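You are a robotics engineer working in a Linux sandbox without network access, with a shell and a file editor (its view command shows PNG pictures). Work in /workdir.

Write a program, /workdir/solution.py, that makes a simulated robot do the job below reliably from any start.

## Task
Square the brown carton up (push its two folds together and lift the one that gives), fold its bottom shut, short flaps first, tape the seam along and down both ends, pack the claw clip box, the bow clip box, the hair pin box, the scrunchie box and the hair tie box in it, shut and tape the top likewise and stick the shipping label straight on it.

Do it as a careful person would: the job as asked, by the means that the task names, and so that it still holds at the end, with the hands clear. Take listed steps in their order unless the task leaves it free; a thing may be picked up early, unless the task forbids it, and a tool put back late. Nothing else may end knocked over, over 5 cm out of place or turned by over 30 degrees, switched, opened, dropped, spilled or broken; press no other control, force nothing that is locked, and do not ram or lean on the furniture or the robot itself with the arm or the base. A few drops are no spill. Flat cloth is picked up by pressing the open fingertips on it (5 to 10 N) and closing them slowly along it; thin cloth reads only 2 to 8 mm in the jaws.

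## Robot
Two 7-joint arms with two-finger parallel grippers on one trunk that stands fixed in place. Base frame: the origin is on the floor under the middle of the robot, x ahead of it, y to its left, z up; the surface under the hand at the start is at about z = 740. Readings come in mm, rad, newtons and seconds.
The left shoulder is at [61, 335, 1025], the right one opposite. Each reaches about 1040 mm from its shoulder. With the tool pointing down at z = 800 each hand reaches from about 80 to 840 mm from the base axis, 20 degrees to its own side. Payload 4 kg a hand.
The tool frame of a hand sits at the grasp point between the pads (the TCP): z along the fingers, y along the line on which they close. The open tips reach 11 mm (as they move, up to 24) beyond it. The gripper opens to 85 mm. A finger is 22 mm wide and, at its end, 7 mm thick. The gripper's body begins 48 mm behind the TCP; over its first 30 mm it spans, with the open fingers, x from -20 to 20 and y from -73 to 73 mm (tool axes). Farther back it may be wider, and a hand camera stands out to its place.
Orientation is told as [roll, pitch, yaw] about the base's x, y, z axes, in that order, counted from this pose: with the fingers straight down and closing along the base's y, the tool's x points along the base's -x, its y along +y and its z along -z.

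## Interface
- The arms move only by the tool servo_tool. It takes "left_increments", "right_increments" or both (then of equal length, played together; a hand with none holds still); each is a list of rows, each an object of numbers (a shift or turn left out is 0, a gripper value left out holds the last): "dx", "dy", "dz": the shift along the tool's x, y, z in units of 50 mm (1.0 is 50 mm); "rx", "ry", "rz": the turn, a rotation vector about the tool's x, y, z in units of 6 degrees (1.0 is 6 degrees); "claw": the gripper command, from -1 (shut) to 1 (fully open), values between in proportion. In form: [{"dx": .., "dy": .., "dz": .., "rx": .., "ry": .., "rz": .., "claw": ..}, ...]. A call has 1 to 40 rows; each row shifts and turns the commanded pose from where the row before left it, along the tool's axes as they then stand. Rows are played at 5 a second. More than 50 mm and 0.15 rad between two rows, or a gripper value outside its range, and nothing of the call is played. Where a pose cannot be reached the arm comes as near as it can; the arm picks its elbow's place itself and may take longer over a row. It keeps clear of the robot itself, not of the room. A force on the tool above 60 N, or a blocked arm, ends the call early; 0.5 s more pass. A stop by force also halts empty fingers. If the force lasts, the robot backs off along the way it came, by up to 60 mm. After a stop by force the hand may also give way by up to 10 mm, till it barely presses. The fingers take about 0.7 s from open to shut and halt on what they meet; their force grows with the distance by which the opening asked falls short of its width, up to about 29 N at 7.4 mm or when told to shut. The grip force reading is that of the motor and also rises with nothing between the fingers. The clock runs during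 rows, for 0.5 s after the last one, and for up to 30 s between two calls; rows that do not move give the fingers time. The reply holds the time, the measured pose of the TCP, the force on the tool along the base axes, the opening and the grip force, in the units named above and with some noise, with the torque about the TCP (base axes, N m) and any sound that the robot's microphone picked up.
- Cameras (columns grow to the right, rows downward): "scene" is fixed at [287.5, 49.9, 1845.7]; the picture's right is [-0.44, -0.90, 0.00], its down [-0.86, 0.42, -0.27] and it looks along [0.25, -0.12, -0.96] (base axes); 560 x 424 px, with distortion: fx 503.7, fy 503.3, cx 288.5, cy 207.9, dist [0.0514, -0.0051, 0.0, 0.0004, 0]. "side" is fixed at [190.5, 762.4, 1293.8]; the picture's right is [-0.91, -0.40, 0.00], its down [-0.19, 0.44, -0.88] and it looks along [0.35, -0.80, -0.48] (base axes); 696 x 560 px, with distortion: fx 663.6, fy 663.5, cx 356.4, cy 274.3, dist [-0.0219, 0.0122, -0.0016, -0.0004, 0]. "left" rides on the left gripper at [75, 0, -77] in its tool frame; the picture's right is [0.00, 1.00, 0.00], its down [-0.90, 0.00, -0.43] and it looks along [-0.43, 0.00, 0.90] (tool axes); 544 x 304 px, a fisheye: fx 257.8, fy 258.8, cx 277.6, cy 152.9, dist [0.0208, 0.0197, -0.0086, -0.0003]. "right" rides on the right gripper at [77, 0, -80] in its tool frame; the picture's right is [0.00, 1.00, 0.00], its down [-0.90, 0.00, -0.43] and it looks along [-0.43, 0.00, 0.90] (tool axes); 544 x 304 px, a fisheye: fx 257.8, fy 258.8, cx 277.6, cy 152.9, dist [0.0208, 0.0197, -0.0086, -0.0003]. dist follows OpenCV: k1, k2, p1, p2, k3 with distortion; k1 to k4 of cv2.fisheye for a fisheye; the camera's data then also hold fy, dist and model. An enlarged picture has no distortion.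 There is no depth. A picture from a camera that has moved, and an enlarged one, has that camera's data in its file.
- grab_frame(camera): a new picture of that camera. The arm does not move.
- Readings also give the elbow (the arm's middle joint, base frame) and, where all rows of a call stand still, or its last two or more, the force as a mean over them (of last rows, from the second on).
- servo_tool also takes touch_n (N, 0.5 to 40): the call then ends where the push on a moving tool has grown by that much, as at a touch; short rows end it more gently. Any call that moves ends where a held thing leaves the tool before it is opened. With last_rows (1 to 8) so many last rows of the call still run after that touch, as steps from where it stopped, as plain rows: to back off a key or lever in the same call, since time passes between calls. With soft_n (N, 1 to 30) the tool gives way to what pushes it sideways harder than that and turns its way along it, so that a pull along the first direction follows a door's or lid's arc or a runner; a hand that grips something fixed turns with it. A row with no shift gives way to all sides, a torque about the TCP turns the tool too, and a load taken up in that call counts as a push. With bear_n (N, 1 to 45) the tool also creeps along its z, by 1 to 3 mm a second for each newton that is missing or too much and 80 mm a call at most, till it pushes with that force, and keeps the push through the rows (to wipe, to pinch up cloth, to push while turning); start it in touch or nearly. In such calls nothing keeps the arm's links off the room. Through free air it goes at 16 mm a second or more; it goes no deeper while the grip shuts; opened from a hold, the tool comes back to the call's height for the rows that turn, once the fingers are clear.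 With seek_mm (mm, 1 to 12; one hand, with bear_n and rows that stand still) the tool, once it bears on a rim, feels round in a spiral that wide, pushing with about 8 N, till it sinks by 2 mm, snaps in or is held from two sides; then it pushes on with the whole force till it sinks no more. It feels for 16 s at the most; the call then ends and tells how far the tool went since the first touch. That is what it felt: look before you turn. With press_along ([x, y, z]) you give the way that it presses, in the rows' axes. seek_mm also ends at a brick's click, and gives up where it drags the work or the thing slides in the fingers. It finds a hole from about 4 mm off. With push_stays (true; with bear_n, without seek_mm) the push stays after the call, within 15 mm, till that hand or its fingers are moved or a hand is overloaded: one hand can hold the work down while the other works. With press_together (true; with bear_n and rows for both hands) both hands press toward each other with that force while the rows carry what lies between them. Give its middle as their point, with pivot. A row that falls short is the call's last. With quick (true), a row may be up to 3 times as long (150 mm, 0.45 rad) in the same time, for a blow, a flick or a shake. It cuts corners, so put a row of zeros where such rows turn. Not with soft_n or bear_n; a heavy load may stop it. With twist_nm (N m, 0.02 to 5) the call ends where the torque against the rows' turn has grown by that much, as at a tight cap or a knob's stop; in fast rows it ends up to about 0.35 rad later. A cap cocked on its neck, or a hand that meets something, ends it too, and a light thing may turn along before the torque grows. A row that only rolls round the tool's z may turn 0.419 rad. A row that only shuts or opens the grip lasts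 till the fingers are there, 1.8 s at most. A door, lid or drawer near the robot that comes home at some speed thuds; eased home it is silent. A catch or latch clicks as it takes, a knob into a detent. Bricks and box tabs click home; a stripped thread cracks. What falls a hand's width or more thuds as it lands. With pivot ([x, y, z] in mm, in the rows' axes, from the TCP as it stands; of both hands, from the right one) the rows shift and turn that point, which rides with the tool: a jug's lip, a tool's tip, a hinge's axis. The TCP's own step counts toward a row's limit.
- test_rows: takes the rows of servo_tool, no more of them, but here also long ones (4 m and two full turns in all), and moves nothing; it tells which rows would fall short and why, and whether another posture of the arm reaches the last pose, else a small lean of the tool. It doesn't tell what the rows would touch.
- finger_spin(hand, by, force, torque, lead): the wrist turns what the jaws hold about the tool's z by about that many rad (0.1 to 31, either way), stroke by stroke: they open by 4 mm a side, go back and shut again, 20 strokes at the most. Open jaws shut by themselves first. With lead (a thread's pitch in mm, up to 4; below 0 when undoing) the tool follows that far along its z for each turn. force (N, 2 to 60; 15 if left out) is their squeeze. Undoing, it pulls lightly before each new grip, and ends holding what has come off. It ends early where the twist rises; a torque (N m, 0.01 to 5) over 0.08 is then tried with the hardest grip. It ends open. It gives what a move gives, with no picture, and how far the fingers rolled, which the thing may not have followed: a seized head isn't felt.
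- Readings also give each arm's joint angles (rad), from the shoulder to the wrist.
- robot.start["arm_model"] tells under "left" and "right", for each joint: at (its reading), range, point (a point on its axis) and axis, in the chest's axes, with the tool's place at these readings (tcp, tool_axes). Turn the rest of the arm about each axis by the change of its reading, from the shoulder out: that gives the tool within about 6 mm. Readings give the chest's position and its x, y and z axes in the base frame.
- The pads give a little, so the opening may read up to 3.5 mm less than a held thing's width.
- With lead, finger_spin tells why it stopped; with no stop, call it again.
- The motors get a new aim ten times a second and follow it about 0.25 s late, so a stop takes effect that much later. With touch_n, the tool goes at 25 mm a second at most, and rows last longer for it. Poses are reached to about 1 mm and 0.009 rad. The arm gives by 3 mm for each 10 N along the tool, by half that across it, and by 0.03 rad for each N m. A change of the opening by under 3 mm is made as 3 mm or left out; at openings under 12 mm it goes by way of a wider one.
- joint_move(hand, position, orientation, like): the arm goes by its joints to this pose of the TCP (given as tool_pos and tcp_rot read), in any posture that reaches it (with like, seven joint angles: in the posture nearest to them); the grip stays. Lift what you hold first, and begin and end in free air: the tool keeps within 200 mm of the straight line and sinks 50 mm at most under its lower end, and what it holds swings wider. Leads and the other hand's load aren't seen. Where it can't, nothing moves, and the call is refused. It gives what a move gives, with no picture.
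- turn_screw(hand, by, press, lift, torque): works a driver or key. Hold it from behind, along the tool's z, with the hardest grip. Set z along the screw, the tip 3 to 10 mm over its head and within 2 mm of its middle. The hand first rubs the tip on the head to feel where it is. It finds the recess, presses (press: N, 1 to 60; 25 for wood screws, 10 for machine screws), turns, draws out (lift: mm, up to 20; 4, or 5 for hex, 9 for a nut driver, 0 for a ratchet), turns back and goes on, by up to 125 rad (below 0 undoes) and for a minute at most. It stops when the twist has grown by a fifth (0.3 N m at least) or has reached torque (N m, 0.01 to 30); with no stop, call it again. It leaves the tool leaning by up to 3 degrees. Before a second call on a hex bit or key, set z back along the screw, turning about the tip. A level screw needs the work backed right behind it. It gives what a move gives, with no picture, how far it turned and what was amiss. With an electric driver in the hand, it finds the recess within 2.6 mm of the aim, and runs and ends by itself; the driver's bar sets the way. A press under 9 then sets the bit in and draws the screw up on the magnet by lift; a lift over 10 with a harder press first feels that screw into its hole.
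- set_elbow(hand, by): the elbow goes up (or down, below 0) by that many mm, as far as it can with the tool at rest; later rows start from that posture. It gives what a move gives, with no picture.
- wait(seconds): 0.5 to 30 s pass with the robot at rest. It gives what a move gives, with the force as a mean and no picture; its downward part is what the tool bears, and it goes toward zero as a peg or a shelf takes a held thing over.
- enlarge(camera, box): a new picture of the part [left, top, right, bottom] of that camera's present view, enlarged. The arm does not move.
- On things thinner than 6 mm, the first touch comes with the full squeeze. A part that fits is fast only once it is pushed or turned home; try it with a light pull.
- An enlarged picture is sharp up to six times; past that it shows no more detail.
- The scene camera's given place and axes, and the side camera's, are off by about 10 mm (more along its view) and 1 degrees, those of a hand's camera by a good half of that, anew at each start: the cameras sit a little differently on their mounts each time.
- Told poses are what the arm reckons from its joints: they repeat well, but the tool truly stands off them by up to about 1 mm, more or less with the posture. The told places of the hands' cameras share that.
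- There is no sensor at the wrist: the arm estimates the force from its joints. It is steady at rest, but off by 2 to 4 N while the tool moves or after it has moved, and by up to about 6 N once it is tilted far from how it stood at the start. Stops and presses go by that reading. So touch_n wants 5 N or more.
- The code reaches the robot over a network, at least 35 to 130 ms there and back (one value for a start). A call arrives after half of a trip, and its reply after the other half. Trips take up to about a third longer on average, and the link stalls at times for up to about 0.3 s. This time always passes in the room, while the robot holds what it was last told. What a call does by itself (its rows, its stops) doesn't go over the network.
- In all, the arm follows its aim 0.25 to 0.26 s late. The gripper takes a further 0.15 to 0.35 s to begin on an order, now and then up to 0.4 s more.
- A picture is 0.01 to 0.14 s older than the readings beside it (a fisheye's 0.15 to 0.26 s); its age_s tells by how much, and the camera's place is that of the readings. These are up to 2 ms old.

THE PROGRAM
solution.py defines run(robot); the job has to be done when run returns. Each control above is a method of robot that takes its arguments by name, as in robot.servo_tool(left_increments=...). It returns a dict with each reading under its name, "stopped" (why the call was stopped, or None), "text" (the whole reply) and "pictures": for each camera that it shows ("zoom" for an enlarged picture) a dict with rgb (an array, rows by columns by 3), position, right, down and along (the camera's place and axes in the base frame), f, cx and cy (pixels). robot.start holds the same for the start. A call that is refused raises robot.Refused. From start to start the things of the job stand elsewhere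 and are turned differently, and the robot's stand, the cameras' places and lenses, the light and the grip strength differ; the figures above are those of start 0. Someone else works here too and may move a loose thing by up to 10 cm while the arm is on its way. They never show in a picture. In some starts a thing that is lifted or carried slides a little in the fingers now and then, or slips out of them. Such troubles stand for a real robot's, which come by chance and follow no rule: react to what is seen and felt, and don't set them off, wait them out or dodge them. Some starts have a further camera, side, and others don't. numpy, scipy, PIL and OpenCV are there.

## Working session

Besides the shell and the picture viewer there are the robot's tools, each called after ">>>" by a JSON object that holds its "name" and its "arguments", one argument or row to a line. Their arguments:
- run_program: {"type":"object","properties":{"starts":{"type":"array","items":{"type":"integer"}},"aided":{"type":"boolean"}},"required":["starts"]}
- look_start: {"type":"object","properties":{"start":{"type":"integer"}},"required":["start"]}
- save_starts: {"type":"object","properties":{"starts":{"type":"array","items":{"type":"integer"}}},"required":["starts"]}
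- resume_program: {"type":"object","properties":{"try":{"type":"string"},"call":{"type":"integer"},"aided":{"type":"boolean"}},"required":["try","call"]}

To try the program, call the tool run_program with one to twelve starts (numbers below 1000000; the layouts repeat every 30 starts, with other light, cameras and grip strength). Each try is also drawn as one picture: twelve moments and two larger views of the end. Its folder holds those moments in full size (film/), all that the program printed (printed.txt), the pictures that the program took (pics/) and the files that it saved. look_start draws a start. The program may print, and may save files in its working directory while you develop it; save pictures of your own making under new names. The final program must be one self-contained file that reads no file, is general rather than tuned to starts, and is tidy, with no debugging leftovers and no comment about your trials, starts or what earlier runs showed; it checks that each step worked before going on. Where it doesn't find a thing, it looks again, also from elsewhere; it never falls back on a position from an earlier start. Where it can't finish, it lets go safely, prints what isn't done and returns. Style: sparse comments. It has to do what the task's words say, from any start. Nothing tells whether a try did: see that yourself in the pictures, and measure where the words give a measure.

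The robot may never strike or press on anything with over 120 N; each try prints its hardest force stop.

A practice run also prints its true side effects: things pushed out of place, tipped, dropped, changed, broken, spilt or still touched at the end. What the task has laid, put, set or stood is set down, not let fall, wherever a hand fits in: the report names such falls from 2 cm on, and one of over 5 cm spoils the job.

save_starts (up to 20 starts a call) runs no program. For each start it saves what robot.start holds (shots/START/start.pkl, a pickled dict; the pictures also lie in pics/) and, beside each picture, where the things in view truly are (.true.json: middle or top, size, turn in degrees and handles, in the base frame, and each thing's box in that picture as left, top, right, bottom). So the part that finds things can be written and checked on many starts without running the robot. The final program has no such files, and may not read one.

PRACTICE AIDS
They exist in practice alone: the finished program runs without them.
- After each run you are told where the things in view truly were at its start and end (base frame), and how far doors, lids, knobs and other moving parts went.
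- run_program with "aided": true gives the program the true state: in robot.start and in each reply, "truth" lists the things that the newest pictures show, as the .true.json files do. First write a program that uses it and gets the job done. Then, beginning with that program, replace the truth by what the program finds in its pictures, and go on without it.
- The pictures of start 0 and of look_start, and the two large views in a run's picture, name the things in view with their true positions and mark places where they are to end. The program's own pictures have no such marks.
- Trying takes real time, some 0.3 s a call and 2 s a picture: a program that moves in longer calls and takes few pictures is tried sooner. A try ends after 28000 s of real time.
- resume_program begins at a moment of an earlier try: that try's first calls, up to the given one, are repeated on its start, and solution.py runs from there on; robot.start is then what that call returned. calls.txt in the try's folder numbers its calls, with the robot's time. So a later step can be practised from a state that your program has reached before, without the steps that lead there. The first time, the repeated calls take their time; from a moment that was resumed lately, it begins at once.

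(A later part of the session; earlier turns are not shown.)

```bash
cd /workdir && wc -l src/*.py && cat src/job.py
```

```text
    1 src/arms7.py
  135 src/base0.py
   43 src/calib0.py
   37 src/cam.py
  377 src/core.py
  304 src/core_old.py
   36 src/dev.py
   44 src/dev2.py
   17 src/explain.py
   59 src/eyes.py
  143 src/geo.py
  460 src/job.py
   38 src/kin0.py
    5 src/layouts.py
   69 src/mv0.py
   68 src/mv1.py
   64 src/see_truth.py
 1900 total


class Job(Eyes):
    def attempt(self, step, *args, times=3):
        for left in reversed(range(times)):
            try:
                return step(*args)
            except Failed as trouble:
                print(f'{step.__name__}: {trouble}')
                self.let_go()
                if not left:
                    raise

    def let_go(self):
        for h in HANDS:
            if h == 'left' and self.gun_taken:
                self.withdraw_gun()
                continue
            p, R = self.aim[h] = self.pose(h)
            if p[2] < 1000:
                self.grip(h, min(85, self.gap(h)+12))
                self.go(h, (p-40*R[:, 2]+10*Z, R), step=10)
                self.nudge(h, Z*max(0, 1000-self.aim[h][0][2]), step=25)
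        if self.gun_taken:
            self.put_gun_back()
        for h in HANDS:
            self.park(h, 85)

    # Squaring up

    def make_room(self):
        """Slides the flat carton until a finger fits beside each fold."""
        for _ in range(4):
            fold, u = self.see_flat()
            v = across(u)
            outline = np.array([a*u+b*v for a in np.linspace(0, FLAT, 13) for b in np.linspace(-118, 118, 9)])
            fingers = np.array([a*u+b*v for a in (-23, FLAT+23) for b in (-11, 0, 11)])

            def room(points, d):
                return self.room.distance(fold+d+points+5*Z, ('table', 'carton')).min()

            if room(fingers, 0) > 2:
                return fold, u
            steps = np.arange(-80, 81, 4)
            moves = sorted((a*u+b*v for a in steps for b in steps), key=norm)
            move = first_good(moves, lambda d: min(room(fingers, d)-8, room(outline, d)-3), 0)
            press = [at_tip(fold+FLAT/2*u+z*Z, frame(-Z, v), 70) for z in (150, 20, 3.5)]
            self.park('left')
            self.stage('right', press+[shift(press[2], move)], 70)
            self.go('right', press[1])
            self.go('right', press[2], step=4)
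            self.nudge('right', move, step=5)
            self.place = self.place+move
            self.nudge('right', 150*Z, step=25)
        raise Failed('no room beside the folds')

    def push_folds(self):
        fold, u = self.make_room()

        def opening(stance, slide):
            angles = [*range(28, 50, 2), *range(50, 93, 3), *range(88, 46, -4)]
            slid = np.maximum.accumulate(np.interp(angles, (42, 80), (0, slide)))
            path = [at_folds(fold+s*u, u, stance, a, np.interp(a, (26, 50), (14, 2))) for a, s in zip(angles, slid)]
            away = [shift(path[-1][0], 5*Z-12*u), shift(path[-1][1], 40*u-8*Z)]
            return path+[away, lifted(away, 110)]

        def route(i, stance):
            return [pair[i] for pair in [at_folds(fold, u, stance, 0, -7, z) for z in (130, 0)]+opening(stance, slide)]

        def both_at(*how):
            return [at_folds(fold, u, stance, *how)[i] for i, stance in enumerate(stances)]

        def span():
            return norm(np.subtract(*[p+R[:, 2]*tip_reach(0) for p, R in map(self.pose, HANDS)]))

        slide = first_good(range(0, 111, 10), lambda s: self.hand_room([p[0] for p in opening((1, 0), s)[15:-2]]), 3)
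        stances = [first_good(STANCES, lambda s: self.ease(h, route(i, s)), 15) for i, h in enumerate(HANDS)]
        pairs = list(zip(route(0, stances[0]), route(1, stances[1])))
        self.stage_both(pairs, 0)
        self.both(both_at(0, -7, 18))
        if self.both(both_at(0, -7, 1.5), step=4, touch_n=9):
            raise Failed('a finger met something beside the fold')
        for height, press in ((-1.2, 26), (0, 30), (-2, 31)):
            self.both(both_at(0, -7, height), both_at(0, 9, height), both_at(6, 9, height), both_at(6, press, height), step=3)
            flat = span()
            self.both(*[both_at(a, np.interp(a, (14, 26), (press, 14)), height) for a in range(7, 27)])
            if span() < flat-4:
                break
            self.both(both_at(10, 9, height), both_at(0, 5, height), step=5)
        else:
            raise Failed('the folds do not give')
        self.opened = True
        self.both(*pairs[2:-2])
        self.both(pairs[-2], step=8)
        self.both(pairs[-1])
        self.place, self.axis = fold+(slide+105)*u, u

    def set_creases(self, angle):
        """Bends the walls past square and holds them there, since card springs back."""
        u, v = self.axis, across(self.axis)
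        fold = self.place-105*u

        def holding(aside, gap, out):
            d = turn(Z, aside) @ v
            spot = self.place-out*v
            return [touching(spot+k, Z, lean(d, Z, 52), gap) for k in (170*Z-60*d, 35*Z-45*d, 12*Z, -1.5*Z)]

        def pushing(stance):
            path = [at_right_wall(fold, u, a, stance) for a in (*np.arange(max(26, angle-14), 130, 4), 131)]
            return [shift(path[0], 15*u+120*Z), shift(path[0], 15*u)]+path

        way = first_good(((0, 70, 107), (20, 50, 103), (35, 40, 99)), lambda w: self.ease('left', holding(*w)), 15)
        stance = first_good(STANCES, lambda s: self.ease('right', pushing(s)), 15)
        hold, push = holding(*way), pushing(stance)
        self.stage('left', hold, way[1])
        self.go('left', *hold[1:3], step=25)
        self.go('left', hold[3], step=4)
        self.stage('right', push, 0)
        self.go('right', push[1], step=25)
        self.go('right', *push[2:])
        self.wait(20)
        self.go('right', *[at_right_wall(fold, u, a, stance) for a in range(128, 60, -5)])
        self.nudge('right', 20*u, step=8)
        self.go('left', hold[2], step=6)
        self.go('left', hold[1], hold[0])
        self.nudge('right', 130*Z)

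    def square_up(self):
        for _ in range(6):
            angle = self.see_lying() if self.opened else 0
            if angle > 84:
                return
            if angle < 18:
                self.push_folds()
            else:
                self.set_creases(angle)
        raise Failed('the carton does not stay square')

    # Turning

    def work_place(self):
        """A free spot and a heading for the seam at which the left hand can tape both its ends."""
        places = V(*[(x, y, a) for x in range(380, 641, 5) for y in range(-220, 121, 5) for a in (36, 40, 44)])
        x, y, angle = places.T
        spots, seams = np.c_[x, y, 0*x+TABLE], np.c_[np.cos(angle*DEG), np.sin(angle*DEG), 0*x]
        around = V(*[(x, y, 12) for x in np.linspace(-130, 130, 7) for y in np.linspace(-145, 145, 7) if np.hypot(x, y) < 165])
        cost = .3*np.abs(x-525)+.1*np.abs(y+60)+2*np.abs(angle-40)
        cost += 10*np.maximum(0, 8-self.room.distance(spots[:, None]+around, ('table', 'carton')).min(1))
        cost += 10*np.maximum(0, self.room.edge+145-x)
        cost += 3*np.maximum(0, 45-self.room.distance(spots+375*seams+150*Z, ('table', 'carton')))
        cost += np.maximum(0, 605-norm((spots-self.arm['left'].shoulder)[:, :2]))+np.maximum(0, self.room.wall+530-y)
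        return spots[cost.argmin()], seams[cost.argmin()]

    def turn_carton(self, place, axis, roll):
        """Takes the carton between both hands by its end walls."""
        start, end = (self.place, self.axis, self.roll), (place, axis, roll)
        if roll == self.roll:
            options = [(tilt, slope, 0) for slope in (60, 70, 45) for tilt in (15, -25, 0, 35)]
        else:
            options = [(tilt, slope, 180) for slope in (27, 35, 20, 45) for tilt in (45, 35, 57)]
        routes = [turning(start, end, h, *first_good(options, lambda o: self.ease(h, sum(turning(start, end, h, *o), []))))
                  for h in HANDS]
        come, carry, leave = [list(zip(*part)) for part in zip(*routes)]
        self.stage_both(come+carry+leave, 56)
        self.both(come[1])
        self.both(come[2], step=10)
        self.both(carry[0], step=3)
        self.both(*carry[1:-1], step=12)
        self.both(carry[-1], step=3)
        if roll != self.roll:
            self.long_flaps = self.short_flaps = 0
        self.place, self.axis, self.roll = end
        self.both(leave[0], step=3)
        self.both(leave[1], step=12)
        self.both(leave[2])
        self.see_carton()

    def turn_to(self, roll, for_taping=False):
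        spot, seam = self.work_place()
        while self.roll < roll:
            ready = abs(wrap(bearing(self.axis)+90)) < 18 and norm(self.place-spot) < 70
            self.turn_carton(spot, -Y, self.roll+90*ready)
        axis = -seam if for_taping else -Y
        if self.axis @ axis < np.cos(5*DEG) or norm(self.place-spot) > 15:
            self.turn_carton(spot, axis, roll)

    # Flaps

    def fold_short_flaps(self):
        self.see_carton()
        angles = range(-25, 151 if self.roll == 90 else 127, 5)
        path = [at_short_flaps(self.place, -self.axis, self.top(), a) for a in angles]
        self.stage_both([lifted(path[0], 70)]+path[::6], 0)
        self.both(*path)
        self.wait(12)
        self.both(*path[:12:-2], lifted(path[13], 90))
        self.short_flaps = 75

    def fold_long_flaps(self):
        """Creases them one by one; the short flaps are held down till the first lies over them."""
        self.see_carton()
        where = self.place, -self.axis, self.top()
        short = on_short_flaps(*where)
        holding = [shift(short, -d*short[1][:, 2]) for d in (130, 45, 0)]

        def route(h, slope):
            path = [on_long_flap(*where, h, a, slope) for a in range(0, 97, 3)]
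            return [shift(path[0], 70*Z), shift(path[0], 15*Z)]+path

        for h in HANDS:
            path = route(h, first_good((72, 80, 88), lambda slope: self.ease(h, route(h, slope)[::4]), 15))
            self.stage(h, path[::2], 0)
            if h == 'left':
                self.stage('right', holding, 85)
                self.go('right', holding[1])
                self.go('right', holding[2], step=6)
            self.go(h, path[1])
            self.go(h, *path[2:21], step=4)
            if h == 'left':
                self.go('right', holding[1], step=10)
                self.go('right', holding[0])
                self.nudge('right', 60*across(self.axis)+20*Z)
            self.go(h, *path[21:])
            self.wait(6)
            self.go(h, *path[:14:-2])
            self.nudge(h, 110*Z)
        self.long_flaps, self.short_flaps = 51, 88

    def hold_seam(self):
        self.see_carton()
        where = self.place, -self.axis, self.top()
        seam = on_seam(*where)
        self.park('left')
        self.stage('right', [shift(seam, 110*Z), seam, beside_seam(*where)], 50)
        self.go('right', shift(seam, 60*Z))
        self.go('right', shift(seam, -7*Z), step=4)
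        self.long_flaps = 90
        self.note_carton()

    # Taping

    def take_gun(self):
        roller, axes = self.see_gun()

        def route(slant):
            pick = holding_gun(roller, axes, gun_grip(slant))
            return [shift(pick, 160*Z), pick, shift(pick, 250*Z)]

        slant = first_good((20, 16, 12, 8, 4), lambda s: self.ease('left', route(s), ('gun',)), 15)
        above, pick, high = route(slant)
        self.gun_rest, self.gun_high = pick, high
        onward = self.gun_way(gun_grip(slant))+taping(self.place, -self.axis, self.top(), gun_grip(slant+10), *TAPE_PASS)
        self.stage('left', [above, pick, high]+onward, 55, ('gun', 'carton'), True)
        self.go('left', shift(pick, 45*Z))
        if self.go('left', pick, step=8, touch_n=10):
            raise Failed('the hand met something on its way to the gun')
        self.grip('left', 0)
        if not 17 < self.gap('left') < 27:
            raise Failed('the handle is not between the fingers')
        self.gun_taken, self.in_hand = True, gun_grip(slant)
        self.nudge('left', 30*Z, step=5)
        self.go('left', high, step=20)

    def gun_way(self, grip):
        """From above the gun's place, wide of the right hand, to the seam's near end."""
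        t = -self.axis
        return [(at_height(self.gun_rest[0]+50*X, 1140), hanging(heading(10), 0) @ grip[1]),
                (at_height(self.place-110*t+130*across(t), 1160), hanging(heading(30), 0) @ grip[1])]

    def withdraw_gun(self):
        p, R = self.aim['left'] = self.pose('left')
        roller = p-R @ self.in_hand[1].T @ self.in_hand[0]
        if roller[2] < self.top()+40 and norm((roller-self.place)[:2]) < 200:
            if roller[2] < self.top()+5:
                self.nudge('left', 30*self.axis*np.sign((roller-self.place) @ self.axis), step=6)
            self.nudge('left', Z*(self.top()+60-roller[2]), step=12)

    def put_gun_back(self):
        way = self.gun_way(self.in_hand)
        down = [self.gun_high, self.gun_rest]
        self.stage('left', way[:1]+down, None, ('gun', 'table'))
        self.go('left', self.gun_high, step=25, angle=5)
        self.go('left', shift(self.gun_rest, 120*Z), step=20)
        self.go('left', shift(self.gun_rest, Z), step=6)
        self.grip('left', 50)
        self.gun_taken, self.arm['left'].load = False, np.zeros((0, 4))
        self.nudge('left', 40*Z, step=10)
        self.nudge('left', 150*Z)

    def run_tape(self):
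        where = self.place, -self.axis, self.top()
        self.go('left', self.gun_way(self.in_hand)[0], step=25, angle=5)
        self.see_grip()
        self.go('left', self.gun_way(self.in_hand)[1], step=25, angle=5)

        def poses(*stretches):
            return taping(*where, self.in_hand, *stretches)

        self.stage('left', poses(*TAPE_PASS), None, ('carton', 'gun'), True)
        self.go('left', *poses(TAPE_START[1:]), step=15)
        self.heard = ''
        self.go('left', *poses(TAPE_FIRST_END), step=3.5)
        if 'rip' not in self.heard:
            raise Failed('the tape did not take')
        aside = beside_seam(*where)
        self.nudge('right', 25*Z, step=6)
        self.go('right', shift(aside, 25*Z), step=10, gap=0)
        self.go('right', shift(aside, -8*Z), step=4)
        self.go('left', *poses(TAPE_TOP), step=5)
        self.go('left', *poses(TAPE_FAR_END), step=3)
        for tilt in range(50, 17, -4):
            self.go('left', *poses([(107+(62-tilt)*.15, -60, tilt)]), step=4, angle=2)
            if 'snap' in self.heard:
                break
        else:
            raise Failed('the tape was not cut')
        self.go('left', *poses([(150, -60, tilt)]), step=5)
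        self.go('left', *poses(TAPE_LEAVE[1:]), step=20, angle=5)
        self.nudge('right', 30*Z, step=10)
        self.nudge('right', 90*Z+30*across(self.axis))

    def tape_seam(self):
        self.hold_seam()
        self.take_gun()
        self.run_tape()
        self.put_gun_back()
        self.see_carton()
        self.see_tape()

    # Packing

    def pack(self, name, along, aside, floor, pushed_to=None):
        """Sets a box down at along and aside from the carton's middle, floor above its bottom."""
        length, width, height = BOXES[name]
        t, g = -self.axis, across(-self.axis)
        inward = -np.sign(aside)*g
        R = frame(-Z, inward)
        hold = min(height-7, 18)
        offset = abs(aside)-27
        rest = at_tip(at_height(self.place+along*t+aside*g, TABLE+8+floor+height-hold)+offset*inward, R, width)
        over = at_height(rest[0], TOP_UPRIGHT+FLAP+60), R
        self.park('left')
        middle, ways = self.see_box(name)

        outward = middle-at_height(self.arm['right'].shoulder, middle[2])
        tilt = turn(across(outward), -np.interp(norm(outward), (660, 740), (0, 9)))

        def route(x):
            pick = at_tip(at_height(middle, TRAY_FLOOR+height-hold)+offset*x, tilt @ frame(-Z, x), width)
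            back = -pick[1][:, 2]
            return [shift(pick, 100*back), pick, shift(pick, back*(over[0][2]-pick[0][2])), over, rest]

        above, pick, high, _, _ = path = route(first_good(ways, lambda x: self.directly('right', route(x), ('carton', 'tray'))))
        self.stage('right', path, width+13, ('carton', 'tray'))
        self.go('right', shift(pick, -(hold+12)*pick[1][:, 2]))
        if self.go('right', pick, step=5, touch_n=8):
            raise Failed(f'the hand met something on its way to the {name}')
        self.grip('right', width-5)
        if abs(self.gap('right')-width+1) > 3:
            raise Failed(f'the {name} is not between the fingers')
        self.nudge('right', 30*Z, step=8)
        self.go('right', high, over, shift(rest, 45*Z), step=25)
        if abs(self.gap('right')-width+1) > 3:
            raise Failed(f'the {name} has left the fingers')
        self.go('right', rest, step=5, touch_n=7)
        self.grip('right', width+11)
        if pushed_to:
            end = np.sign(pushed_to)*t
            behind = at_tip(at_height(rest[0], TABLE+18)-end*(width/2+28), R, 30)
            self.nudge('right', (hold+12)*Z, step=10)
            self.go('right', shift(behind, (height+2)*Z), step=15, gap=30)
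            self.go('right', behind, step=8)
            self.nudge('right', end*(abs(pushed_to-along)+6), step=5)
            self.nudge('right', -end*8, step=5)
        self.nudge('right', 40*Z, step=12)
        self.go('right', (at_height(self.aim['right'][0], over[0][2]), R))

    # Labelling

    def stick_label(self):
        middle, along = self.see_label()

        def held(side, origin, axes):
            p, R = label_pinch(side)
            return origin+axes @ p, axes @ R

        def taking(side):
            pinch = held(side, middle, frame(Z, along))
            before = shift(pinch, -60*pinch[1][:, 2])
            return [shift(before, 130*Z), before, pinch, shift(pinch, 50*(Z-along)), shift(pinch, 200*Z-70*along)]

        def goal(t):
            return at_height(self.place+39*across(t), self.top())

        def laying(side, t):
            axes = turn(across(t), 25) @ frame(Z, t)
            low = held(side, goal(t)+22*Z-33*t+33*axes[:, 0], axes)
            out = shift(low, -60*low[1][:, 2])
            return [shift(low, 130*Z), shift(low, 35*Z), low, out, shift(out, 110*Z)]

        def dab(a, z):
            return at_tip(goal(t)+a*t+z*Z, frame(-Z, t), 34)

        side = first_good((50, 65, 35, 80, 95), lambda s: self.ease('left', taking(s)), 15)
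        if self.ease('left', laying(side, -self.axis)) < 15:
            self.turn_carton(self.place, -heading(side+10), 270)
        t = -self.axis
        take, lay = taking(side), laying(side, t)
        self.stage('left', take, 30)
        self.go('left', take[1])
        if self.go('left', take[2], step=8, touch_n=8):
            raise Failed('the hand met something on its way to the label')
        self.grip('left', 0)
        self.go('left', take[3], step=4)
        self.go('left', take[4], step=20)
        self.stage('left', lay)
        self.go('left', lay[1], step=15)
        self.go('left', lay[2], step=5)
        self.stage('right', [dab(38, 90), dab(38, 0), dab(-40, 0)], 34, alone=True)
        self.go('right', dab(38, 15))
        self.go('right', dab(38, -4), step=4)
        self.go('right', dab(38, 5), dab(22, 5), dab(22, -4), step=4)
        self.grip('left', 14)
        self.go('left', lay[3], step=5)
        self.go('left', lay[4])
        self.park('left')
        for a, b in ((22, 5), (5, -12), (-12, -27), (-27, -40), (-40, 41)):
            self.go('right', dab(a, 12), dab(b, 12), dab(b, -4), step=4)
        self.go('right', dab(41, 90), step=20)

    def steps(self):
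        return [('find the things', self.survey),
                ('square the carton up', self.square_up),
                ('turn it bottom up', self.turn_to, 90),
                ('fold the short bottom flaps', self.fold_short_flaps),
                ('turn it for taping', self.turn_to, 90, True),
                ('fold the long bottom flaps', self.fold_long_flaps),
                ('tape the bottom', self.tape_seam),
                ('stand it upright', self.turn_to, 270),
                *[('pack the '+name, self.pack, name, *place) for name, place in PACKING.items()],
                ('fold the short top flaps', self.fold_short_flaps),
                ('turn it for taping', self.turn_to, 270, True),
                ('fold the long top flaps', self.fold_long_flaps),
                ('tape the top', self.tape_seam),
                ('stick the label on', self.stick_label),
                ('clear the hands', self.let_go)]

    def work(self):
        steps = self.steps()
        while steps:
            try:
                self.attempt(*steps[0][1:])
            except Failed:
                print('Not done:', ', '.join(step[0] for step in steps))
                return
            steps.pop(0)


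def run(robot):
    Job(robot).work()
```

```bash
cd /workdir && cat exp/e28.py && cat src/geo.py
```

```text
_go = Job.go
def go(self, h, *poses, **k):
    if sys._getframe(1).f_code.co_name == 'fold_long_flaps':
        if len(poses) == 19:
            _go(self, h, poses[0], **k); state(self, '  %s 0' % h)
            for i in range(1, 19, 3):
                _go(self, h, *poses[i:i+3], **k); state(self, '  %s %d' % (h, 3*i+6))
                if i in (1, 7, 13): shot(self, 'long')
            return
    return _go(self, h, *poses, **k)
Job.go = go
LAST = 16


LONG, SHORT, HIGH, FLAP, FLAT = 213.5, 153.5, 95., 73., 357.
TOP_UPSIDE_DOWN, TOP_UPRIGHT = TABLE+FLAP+HIGH+1, TABLE+HIGH
GUN_AXIS, LABEL_HEIGHT, TRAY_FLOOR = TABLE+29, TABLE+75, TABLE+4
BOXES = {'claw clip box': V(85, 46, 34), 'bow clip box': V(80, 50, 26), 'hair pin box': V(70, 36, 20),
         'scrunchie box': V(54, 54, 34), 'hair tie box': V(75, 40, 28)}
# Along and aside from the carton's middle, the height that it rests on, and how far along it is then pushed.
PACKING = {'claw clip box': (33, -26, 0, 70), 'bow clip box': (-33, -26, 0, -68), 'hair pin box': (0, -31, 0),
           'scrunchie box': (0, 41, 0), 'hair tie box': (0, -31, 20)}


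def lean(n, r, deg):
    """Fingers toward n, the hand standing back along r by deg, its camera on the outer side."""
    c, s = np.cos(deg*DEG), np.sin(deg*DEG)
    return frame(n*c-r*s, -n*s-r*c)


def touching(point, normal, R, gap=0.):
    """The pose in which the fingertips just meet a face."""
    return at_tip(point+normal*(10*abs(R[:, 0] @ normal)+(gap/2+6)*abs(R[:, 1] @ normal)), R, gap)


def on_flap(hinge, inward, angle, R, out=55):
    c, s = np.cos(angle*DEG), np.sin(angle*DEG)
    normal = Z*s-inward*c
    return touching(hinge+out*(Z*c+inward*s)+2*normal, normal, R)


def lifted(pair, height):
    return [shift(pose, height*Z) for pose in pair]


STANCES = [(side, outward) for outward in (0, 10, 20) for side in (1, -1)]


def beside_fold(u, side, outward):
    return turn(u, -outward) @ frame(-Z, side*across(u))


def at_folds(fold, u, stance, angle, press, height=0.):
    """Both hands on the flat carton's folds while the right one rises by angle.

    They start leaning outward, so that the edges of their tips push between the two layers.
    """
    v, upright = across(u), beside_fold(u, *stance)
    fold = fold+Z*stance[1]*.17
    diagonal = (210+147*np.cos(angle*DEG))*u+147*np.sin(angle*DEG)*Z
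    back = np.interp(angle, (60, 90), (15, 38))
    over = turn(v, np.interp(angle, (24, 50, 90), (15, -12, -21)))
    left, right = turn(v, -back) @ upright, over @ upright
    depth = np.interp(angle, (24, 50), (1.5-height, 12))
    return [at_tip(fold+(press-7)*u+(7*np.sin(back*DEG)+np.interp(angle, (24, 50), (height, 1.2)))*Z, left),
            at_tip(fold+diagonal+5*Z+7*over @ u-press*unit(diagonal)+depth*right[:, 2], right)]


def at_right_wall(fold, u, angle, stance):
    c, s = np.cos(angle*DEG), np.sin(angle*DEG)
    return at_tip(fold+(216+max(147*c, 127*c))*u+(127*s+3)*Z, beside_fold(u, *stance))


def turning(start, end, h, tilt, slope, side):
    """One hand's poses that come to an end wall, carry the carton from start to end, and leave it.

    Start and end hold a place, the long axis and a roll: 0 lying, 90 bottom up, 180 lying again, 270 upright.
    """
    (a, u, roll), (b, w, next_roll) = start, end

    def pose(k, half, raised=0.):
        rolled = (next_roll-roll)*k
        axis = turn(Z, wrap(bearing(w)-bearing(u))*k) @ u
        bottom = turn(axis, -roll-rolled) @ -across(axis)
        height = (HIGH/2+FLAP*(bottom[2] > 0))*abs(bottom[2])+(SHORT/2+1.75)*norm(bottom[:2])
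        middle = at_height(a+(b-a)*k, TABLE+height+raised)-20*(next_roll == 270)*bottom
        n = axis if h == 'left' else -axis
        return touching(middle-n*half, -n, lean(n, turn(axis, tilt-rolled) @ Z, slope) @ turn(Z, side), 56)

    def over(k):
        return shift(pose(k, 150), Z*(1000-pose(k, 150)[0][2]))

    hold, lift = LONG/2-3.25, 1.5+7*(next_roll != roll)
    return ([over(0), pose(0, 135), pose(0, 118)],
            [pose(0, hold)]+[pose(k, hold, lift) for k in np.linspace(0, 1, 19)]+[pose(1, hold, -1)],
            [pose(1, 113), pose(1, 135), over(1)])


def at_short_flaps(place, t, top, angle):
    return [on_flap(at_height(place, top-5)-n*LONG/2, n, angle, lean(n, Z, 72)) for n in (-t, t)]


def on_long_flap(place, t, top, h, angle, slope):
    """Bears on the flap's free edge, toward its hinge, so that the carton doesn't slide away."""
    side = 1 if h == 'left' else -1
    out, c, s = side*across(t), np.cos(angle*DEG), np.sin(angle*DEG)
    hinge = at_height(place+65*side*t+out*SHORT/2, top-1)
    edge = hinge+np.interp(angle, (0, 20, 45), (67, 68, 71))*(Z*c-out*s)+2*(out*c+Z*s)
    return at_tip(edge, lean(-out, Z, slope))


def on_short_flaps(place, t, top):
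    g = across(t)
    return at_tip(at_height(place, top-5)-43*g, lean(-g, Z, 75) @ turn(Z, 180), 85)


def on_seam(place, t, top):
    return at_tip(at_height(place+30*t, top), frame(-Z, t), 50)


def beside_seam(place, t, top):
    g = across(t)
    return at_tip(at_height(place+10*t-58*g, top+4), turn(g, -15) @ frame(lean(g, Z, 55)[:, 2], t))


def gun_grip(slant, reach=181., depth=3.):
    """The tool's pose in the gun's axes, which stand at the roller: x from the handle, z along the roller."""
    return V(-reach, 30, depth), frame(X*np.sin(slant*DEG)-Z*np.cos(slant*DEG), X)


def holding_gun(roller, axes, grip):
    return roller+axes @ grip[0], axes @ grip[1]


def hanging(t, tilt):
    return frame(across(t), -(Z*np.cos(tilt*DEG)+t*np.sin(tilt*DEG)))


# Places of the roller: along the seam, above the top, and the gun's tilt.
TAPE_START = (-165, 60, 0), (-150, -45, 0), (-130, -45, 0)
TAPE_FIRST_END = (-109, -45, 0), (-110, -2, 0), (-116, 10, 0), (-112, 18, 0), (-100, 18, 0), (-100, 7.5, 0), (-45, 7.5, 0)
TAPE_TOP = (20, 7.5, 10), (95, 8, 40)
TAPE_FAR_END = (104, 8, 50), (112, 13, 52), (124, 8, 57), (126, -14, 62), (108, -16, 62), (108, -60, 62)
TAPE_LEAVE = (150, -58, 44), (155, 60, 25), (60, 70, 0)
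TAPE_PASS = TAPE_START, TAPE_FIRST_END, TAPE_TOP, TAPE_FAR_END, TAPE_LEAVE


def taping(place, t, top, grip, *stretches):
    return [holding_gun(at_height(place+a*t, top+z), hanging(t, tilt), grip) for s in stretches for a, z, tilt in s]


def label_pinch(side):
    """The tool's pose in the label's axes (x toward its far end, z up), pointing side degrees to the right of x."""
    d = heading(-side)
    return at_tip(V(-33, min(side, 45)*12/45, 0), frame(d, across(d)))
```

>>> {"name": "resume_program", "arguments": {
  "try": "049_start0",
  "call": 427,
  "aided": true
}}

```text
start 0: the program ran to its end; ended at 911 s after 36 calls; force stops 0; side effects: none; picture: runs/050_start0/film.png
truly, at the start (base frame, mm): brown carton middle [535.0, -16.0, 742.0], turned -103.0 degrees; claw clip box middle [573.0, -518.0, 761.0], turned 158.0 degrees; brown carton inside top [496.0, -7.0, 818.0], turned -103.0 degrees; bow clip box middle [484.0, -477.0, 757.0], turned 153.0 degrees; hair pin box middle [604.0, -458.0, 754.0], turned 154.0 degrees; scrunchie box middle [520.0, -380.0, 761.0], turned 160.0 degrees; hair tie box middle [628.0, -398.0, 758.0], turned 157.0 degrees; shipping label middle [596.0, 381.0, 815.0], turned -107.0 degrees; white order tray middle [556.0, -439.0, 747.0], turned 156.0 degrees; brown carton left wall middle [542.0, 14.0, 748.0], turned to 2.0 degrees (shut 90.0, open 0.0); brown carton left bottom flap middle [464.0, 32.0, 748.0], turned to 0.0 degrees (shut 90.0, open 0.0); blue tape gun middle [596.0, 210.0, 769.0], turned -3.0 degrees; brown carton left top flap middle [619.0, -5.0, 748.0], turned to 0.0 degrees (shut 90.0, open 0.0); brown carton front bottom flap middle [453.0, 4.0, 742.0], turned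 to 0.0 degrees (shut 90.0, open 0.0); brown carton front top flap middle [616.0, -35.0, 742.0], turned to 0.0 degrees (shut 90.0, open 0.0); brown carton right top flap middle [572.0, -209.0, 744.0], turned to -0.0 degrees (shut 90.0, open 0.0)
truly, at the end (base frame, mm): brown carton middle [581.0, -166.0, 787.0], turned -151.0 degrees; claw clip box middle [585.0, -101.0, 764.0], turned 120.0 degrees; brown carton inside top [543.0, -99.0, 748.0], turned -151.0 degrees; bow clip box middle [508.0, -143.0, 760.0], turned 119.0 degrees; hair pin box middle [541.0, -129.0, 762.0], turned 118.0 degrees; scrunchie box middle [522.0, -57.0, 760.0], turned -58.0 degrees; hair tie box middle [592.0, -95.0, 801.0], turned 120.0 degrees; shipping label middle [596.0, 381.0, 815.0], turned -107.0 degrees; brown carton back top flap middle [505.0, -33.0, 871.0], turned to 1.3 degrees (shut 90.0, open 0.0); brown carton left top flap middle [608.0, -62.0, 850.0], turned to 57.1 degrees (shut 90.0, open 0.0); brown carton right top flap middle [478.0, -136.0, 849.0], turned to 58.3 degrees (shut 90.0, open 0.0); brown carton front top flap middle [581.0, -167.0, 871.0], turned to -1.4 degrees (shut 90.0, open 0.0); brown carton back wall middle [505.0, -32.0, 787.0], turned to 90.4 degrees (shut 90.0, open 0.0); brown carton left wall middle [636.0, -46.0, 787.0], turned to 89.6 degrees (shut 90.0, open 0.0); brown carton right wall middle [450.0, -152.0, 787.0], turned to 89.6 degrees (shut 90.0, open 0.0); brown carton back bottom flap middle [524.0, -66.0, 742.0], turned to 90.0 degrees (shut 90.0, open 0.0)
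truly, parts that move: brown carton left wall turns from 90 (shut) to 0 (open) degrees: 2 at the start, 2 to 89.6 on the way, 89.6 at the end; brown carton left bottom flap turns from 90 (shut) to 0 (open) degrees: 0 at the start, 0 to 90 on the way, 89.7 at the end; brown carton left top flap turns from 90 (shut) to 0 (open) degrees: 0 at the start, 0 to 96.6 on the way, 57.1 at the end; brown carton front bottom flap turns from 90 (shut) to 0 (open) degrees: 0 at the start, 0 to 90.3 on the way, 90 at the end; brown carton front top flap turns from 90 (shut) to 0 (open) degrees: 0 at the start, -7.6 to 0.5 on the way, -1.4 at the end; brown carton right top flap turns from 90 (shut) to 0 (open) degrees: -0 at the start, -2.2 to 98.4 on the way, 58.3 at the end; brown carton back bottom flap turns from 90 (shut) to 0 (open) degrees: 52.2 at the start, 52.2 to 90.1 on the way, 90 at the end; brown carton right bottom flap turns from 90 (shut) to 0 (open) degrees: 88.1 at the start, 88.1 to 90 on the way, 89.7 at the end
#15 fold the long top flaps t=878
    carton off [-1. -2.  0.] 2.0
  left 0 t=895 l[2,0,13] r[0,2,0] bw=91 fbf=90 ftf=-1 ltf=75 lw=89 rtf=76 rw=89 | c[576,-118,787] y-139 t90
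  left 9 t=896 l[-4,4,13] r[1,1,0] btf=6 bw=91 fbf=90 ftf=-1 ltf=75 lw=89 rtf=76 rw=89 | c[576,-118,787] y-139 t90
  left 18 t=897 l[-4,8,17] r[1,-1,1] btf=7 bw=91 fbf=90 ftf=-1 lbf=90 ltf=75 lw=89 rtf=76 | c[577,-125,787] y-142 t90
  left 27 t=898 l[-4,9,20] r[1,0,0] btf=10 bw=90 fbf=90 ftf=-1 lbf=90 ltf=74 lw=90 rtf=76 | c[577,-131,787] y-143 t90
  left 36 t=900 l[-6,12,28] r[1,-1,0] btf=11 bw=90 fbf=90 ftf=-1 lbf=90 ltf=74 lw=90 rtf=77 | c[576,-139,787] y-145 t90
  left 45 t=901 l[-8,12,35] r[0,0,-1] btf=12 bw=90 fbf=90 ftf=-1 lbf=90 ltf=74 lw=90 rtf=77 | c[577,-147,787] y-147 t90
  left 54 t=902 l[-12,16,45] r[0,2,-2] bbf=90 btf=12 bw=90 fbf=90 ftf=-1 ltf=75 lw=90 rtf=77 | c[578,-152,787] y-148 t90
    STOP stopped in row 3 (right hand): the arm was blocked (hand on the other arm); the  t=906 [-0.1, 1.1, 4.8] [1.0, -0.5, -5.1]
fold_long_flaps t=906 l[0,1,5] r[1,0,-5] btf=2 bw=90 ftf=-1 lbf=90 ltf=57 lw=90 rtf=58 rw=90 | c[581,-166,787] y-151 t90
fold_long_flaps: stopped in row 3 (right hand): the arm was blocked (hand on the other arm); the commanded pose is now the measured one
Not done: fold the long top flaps
```

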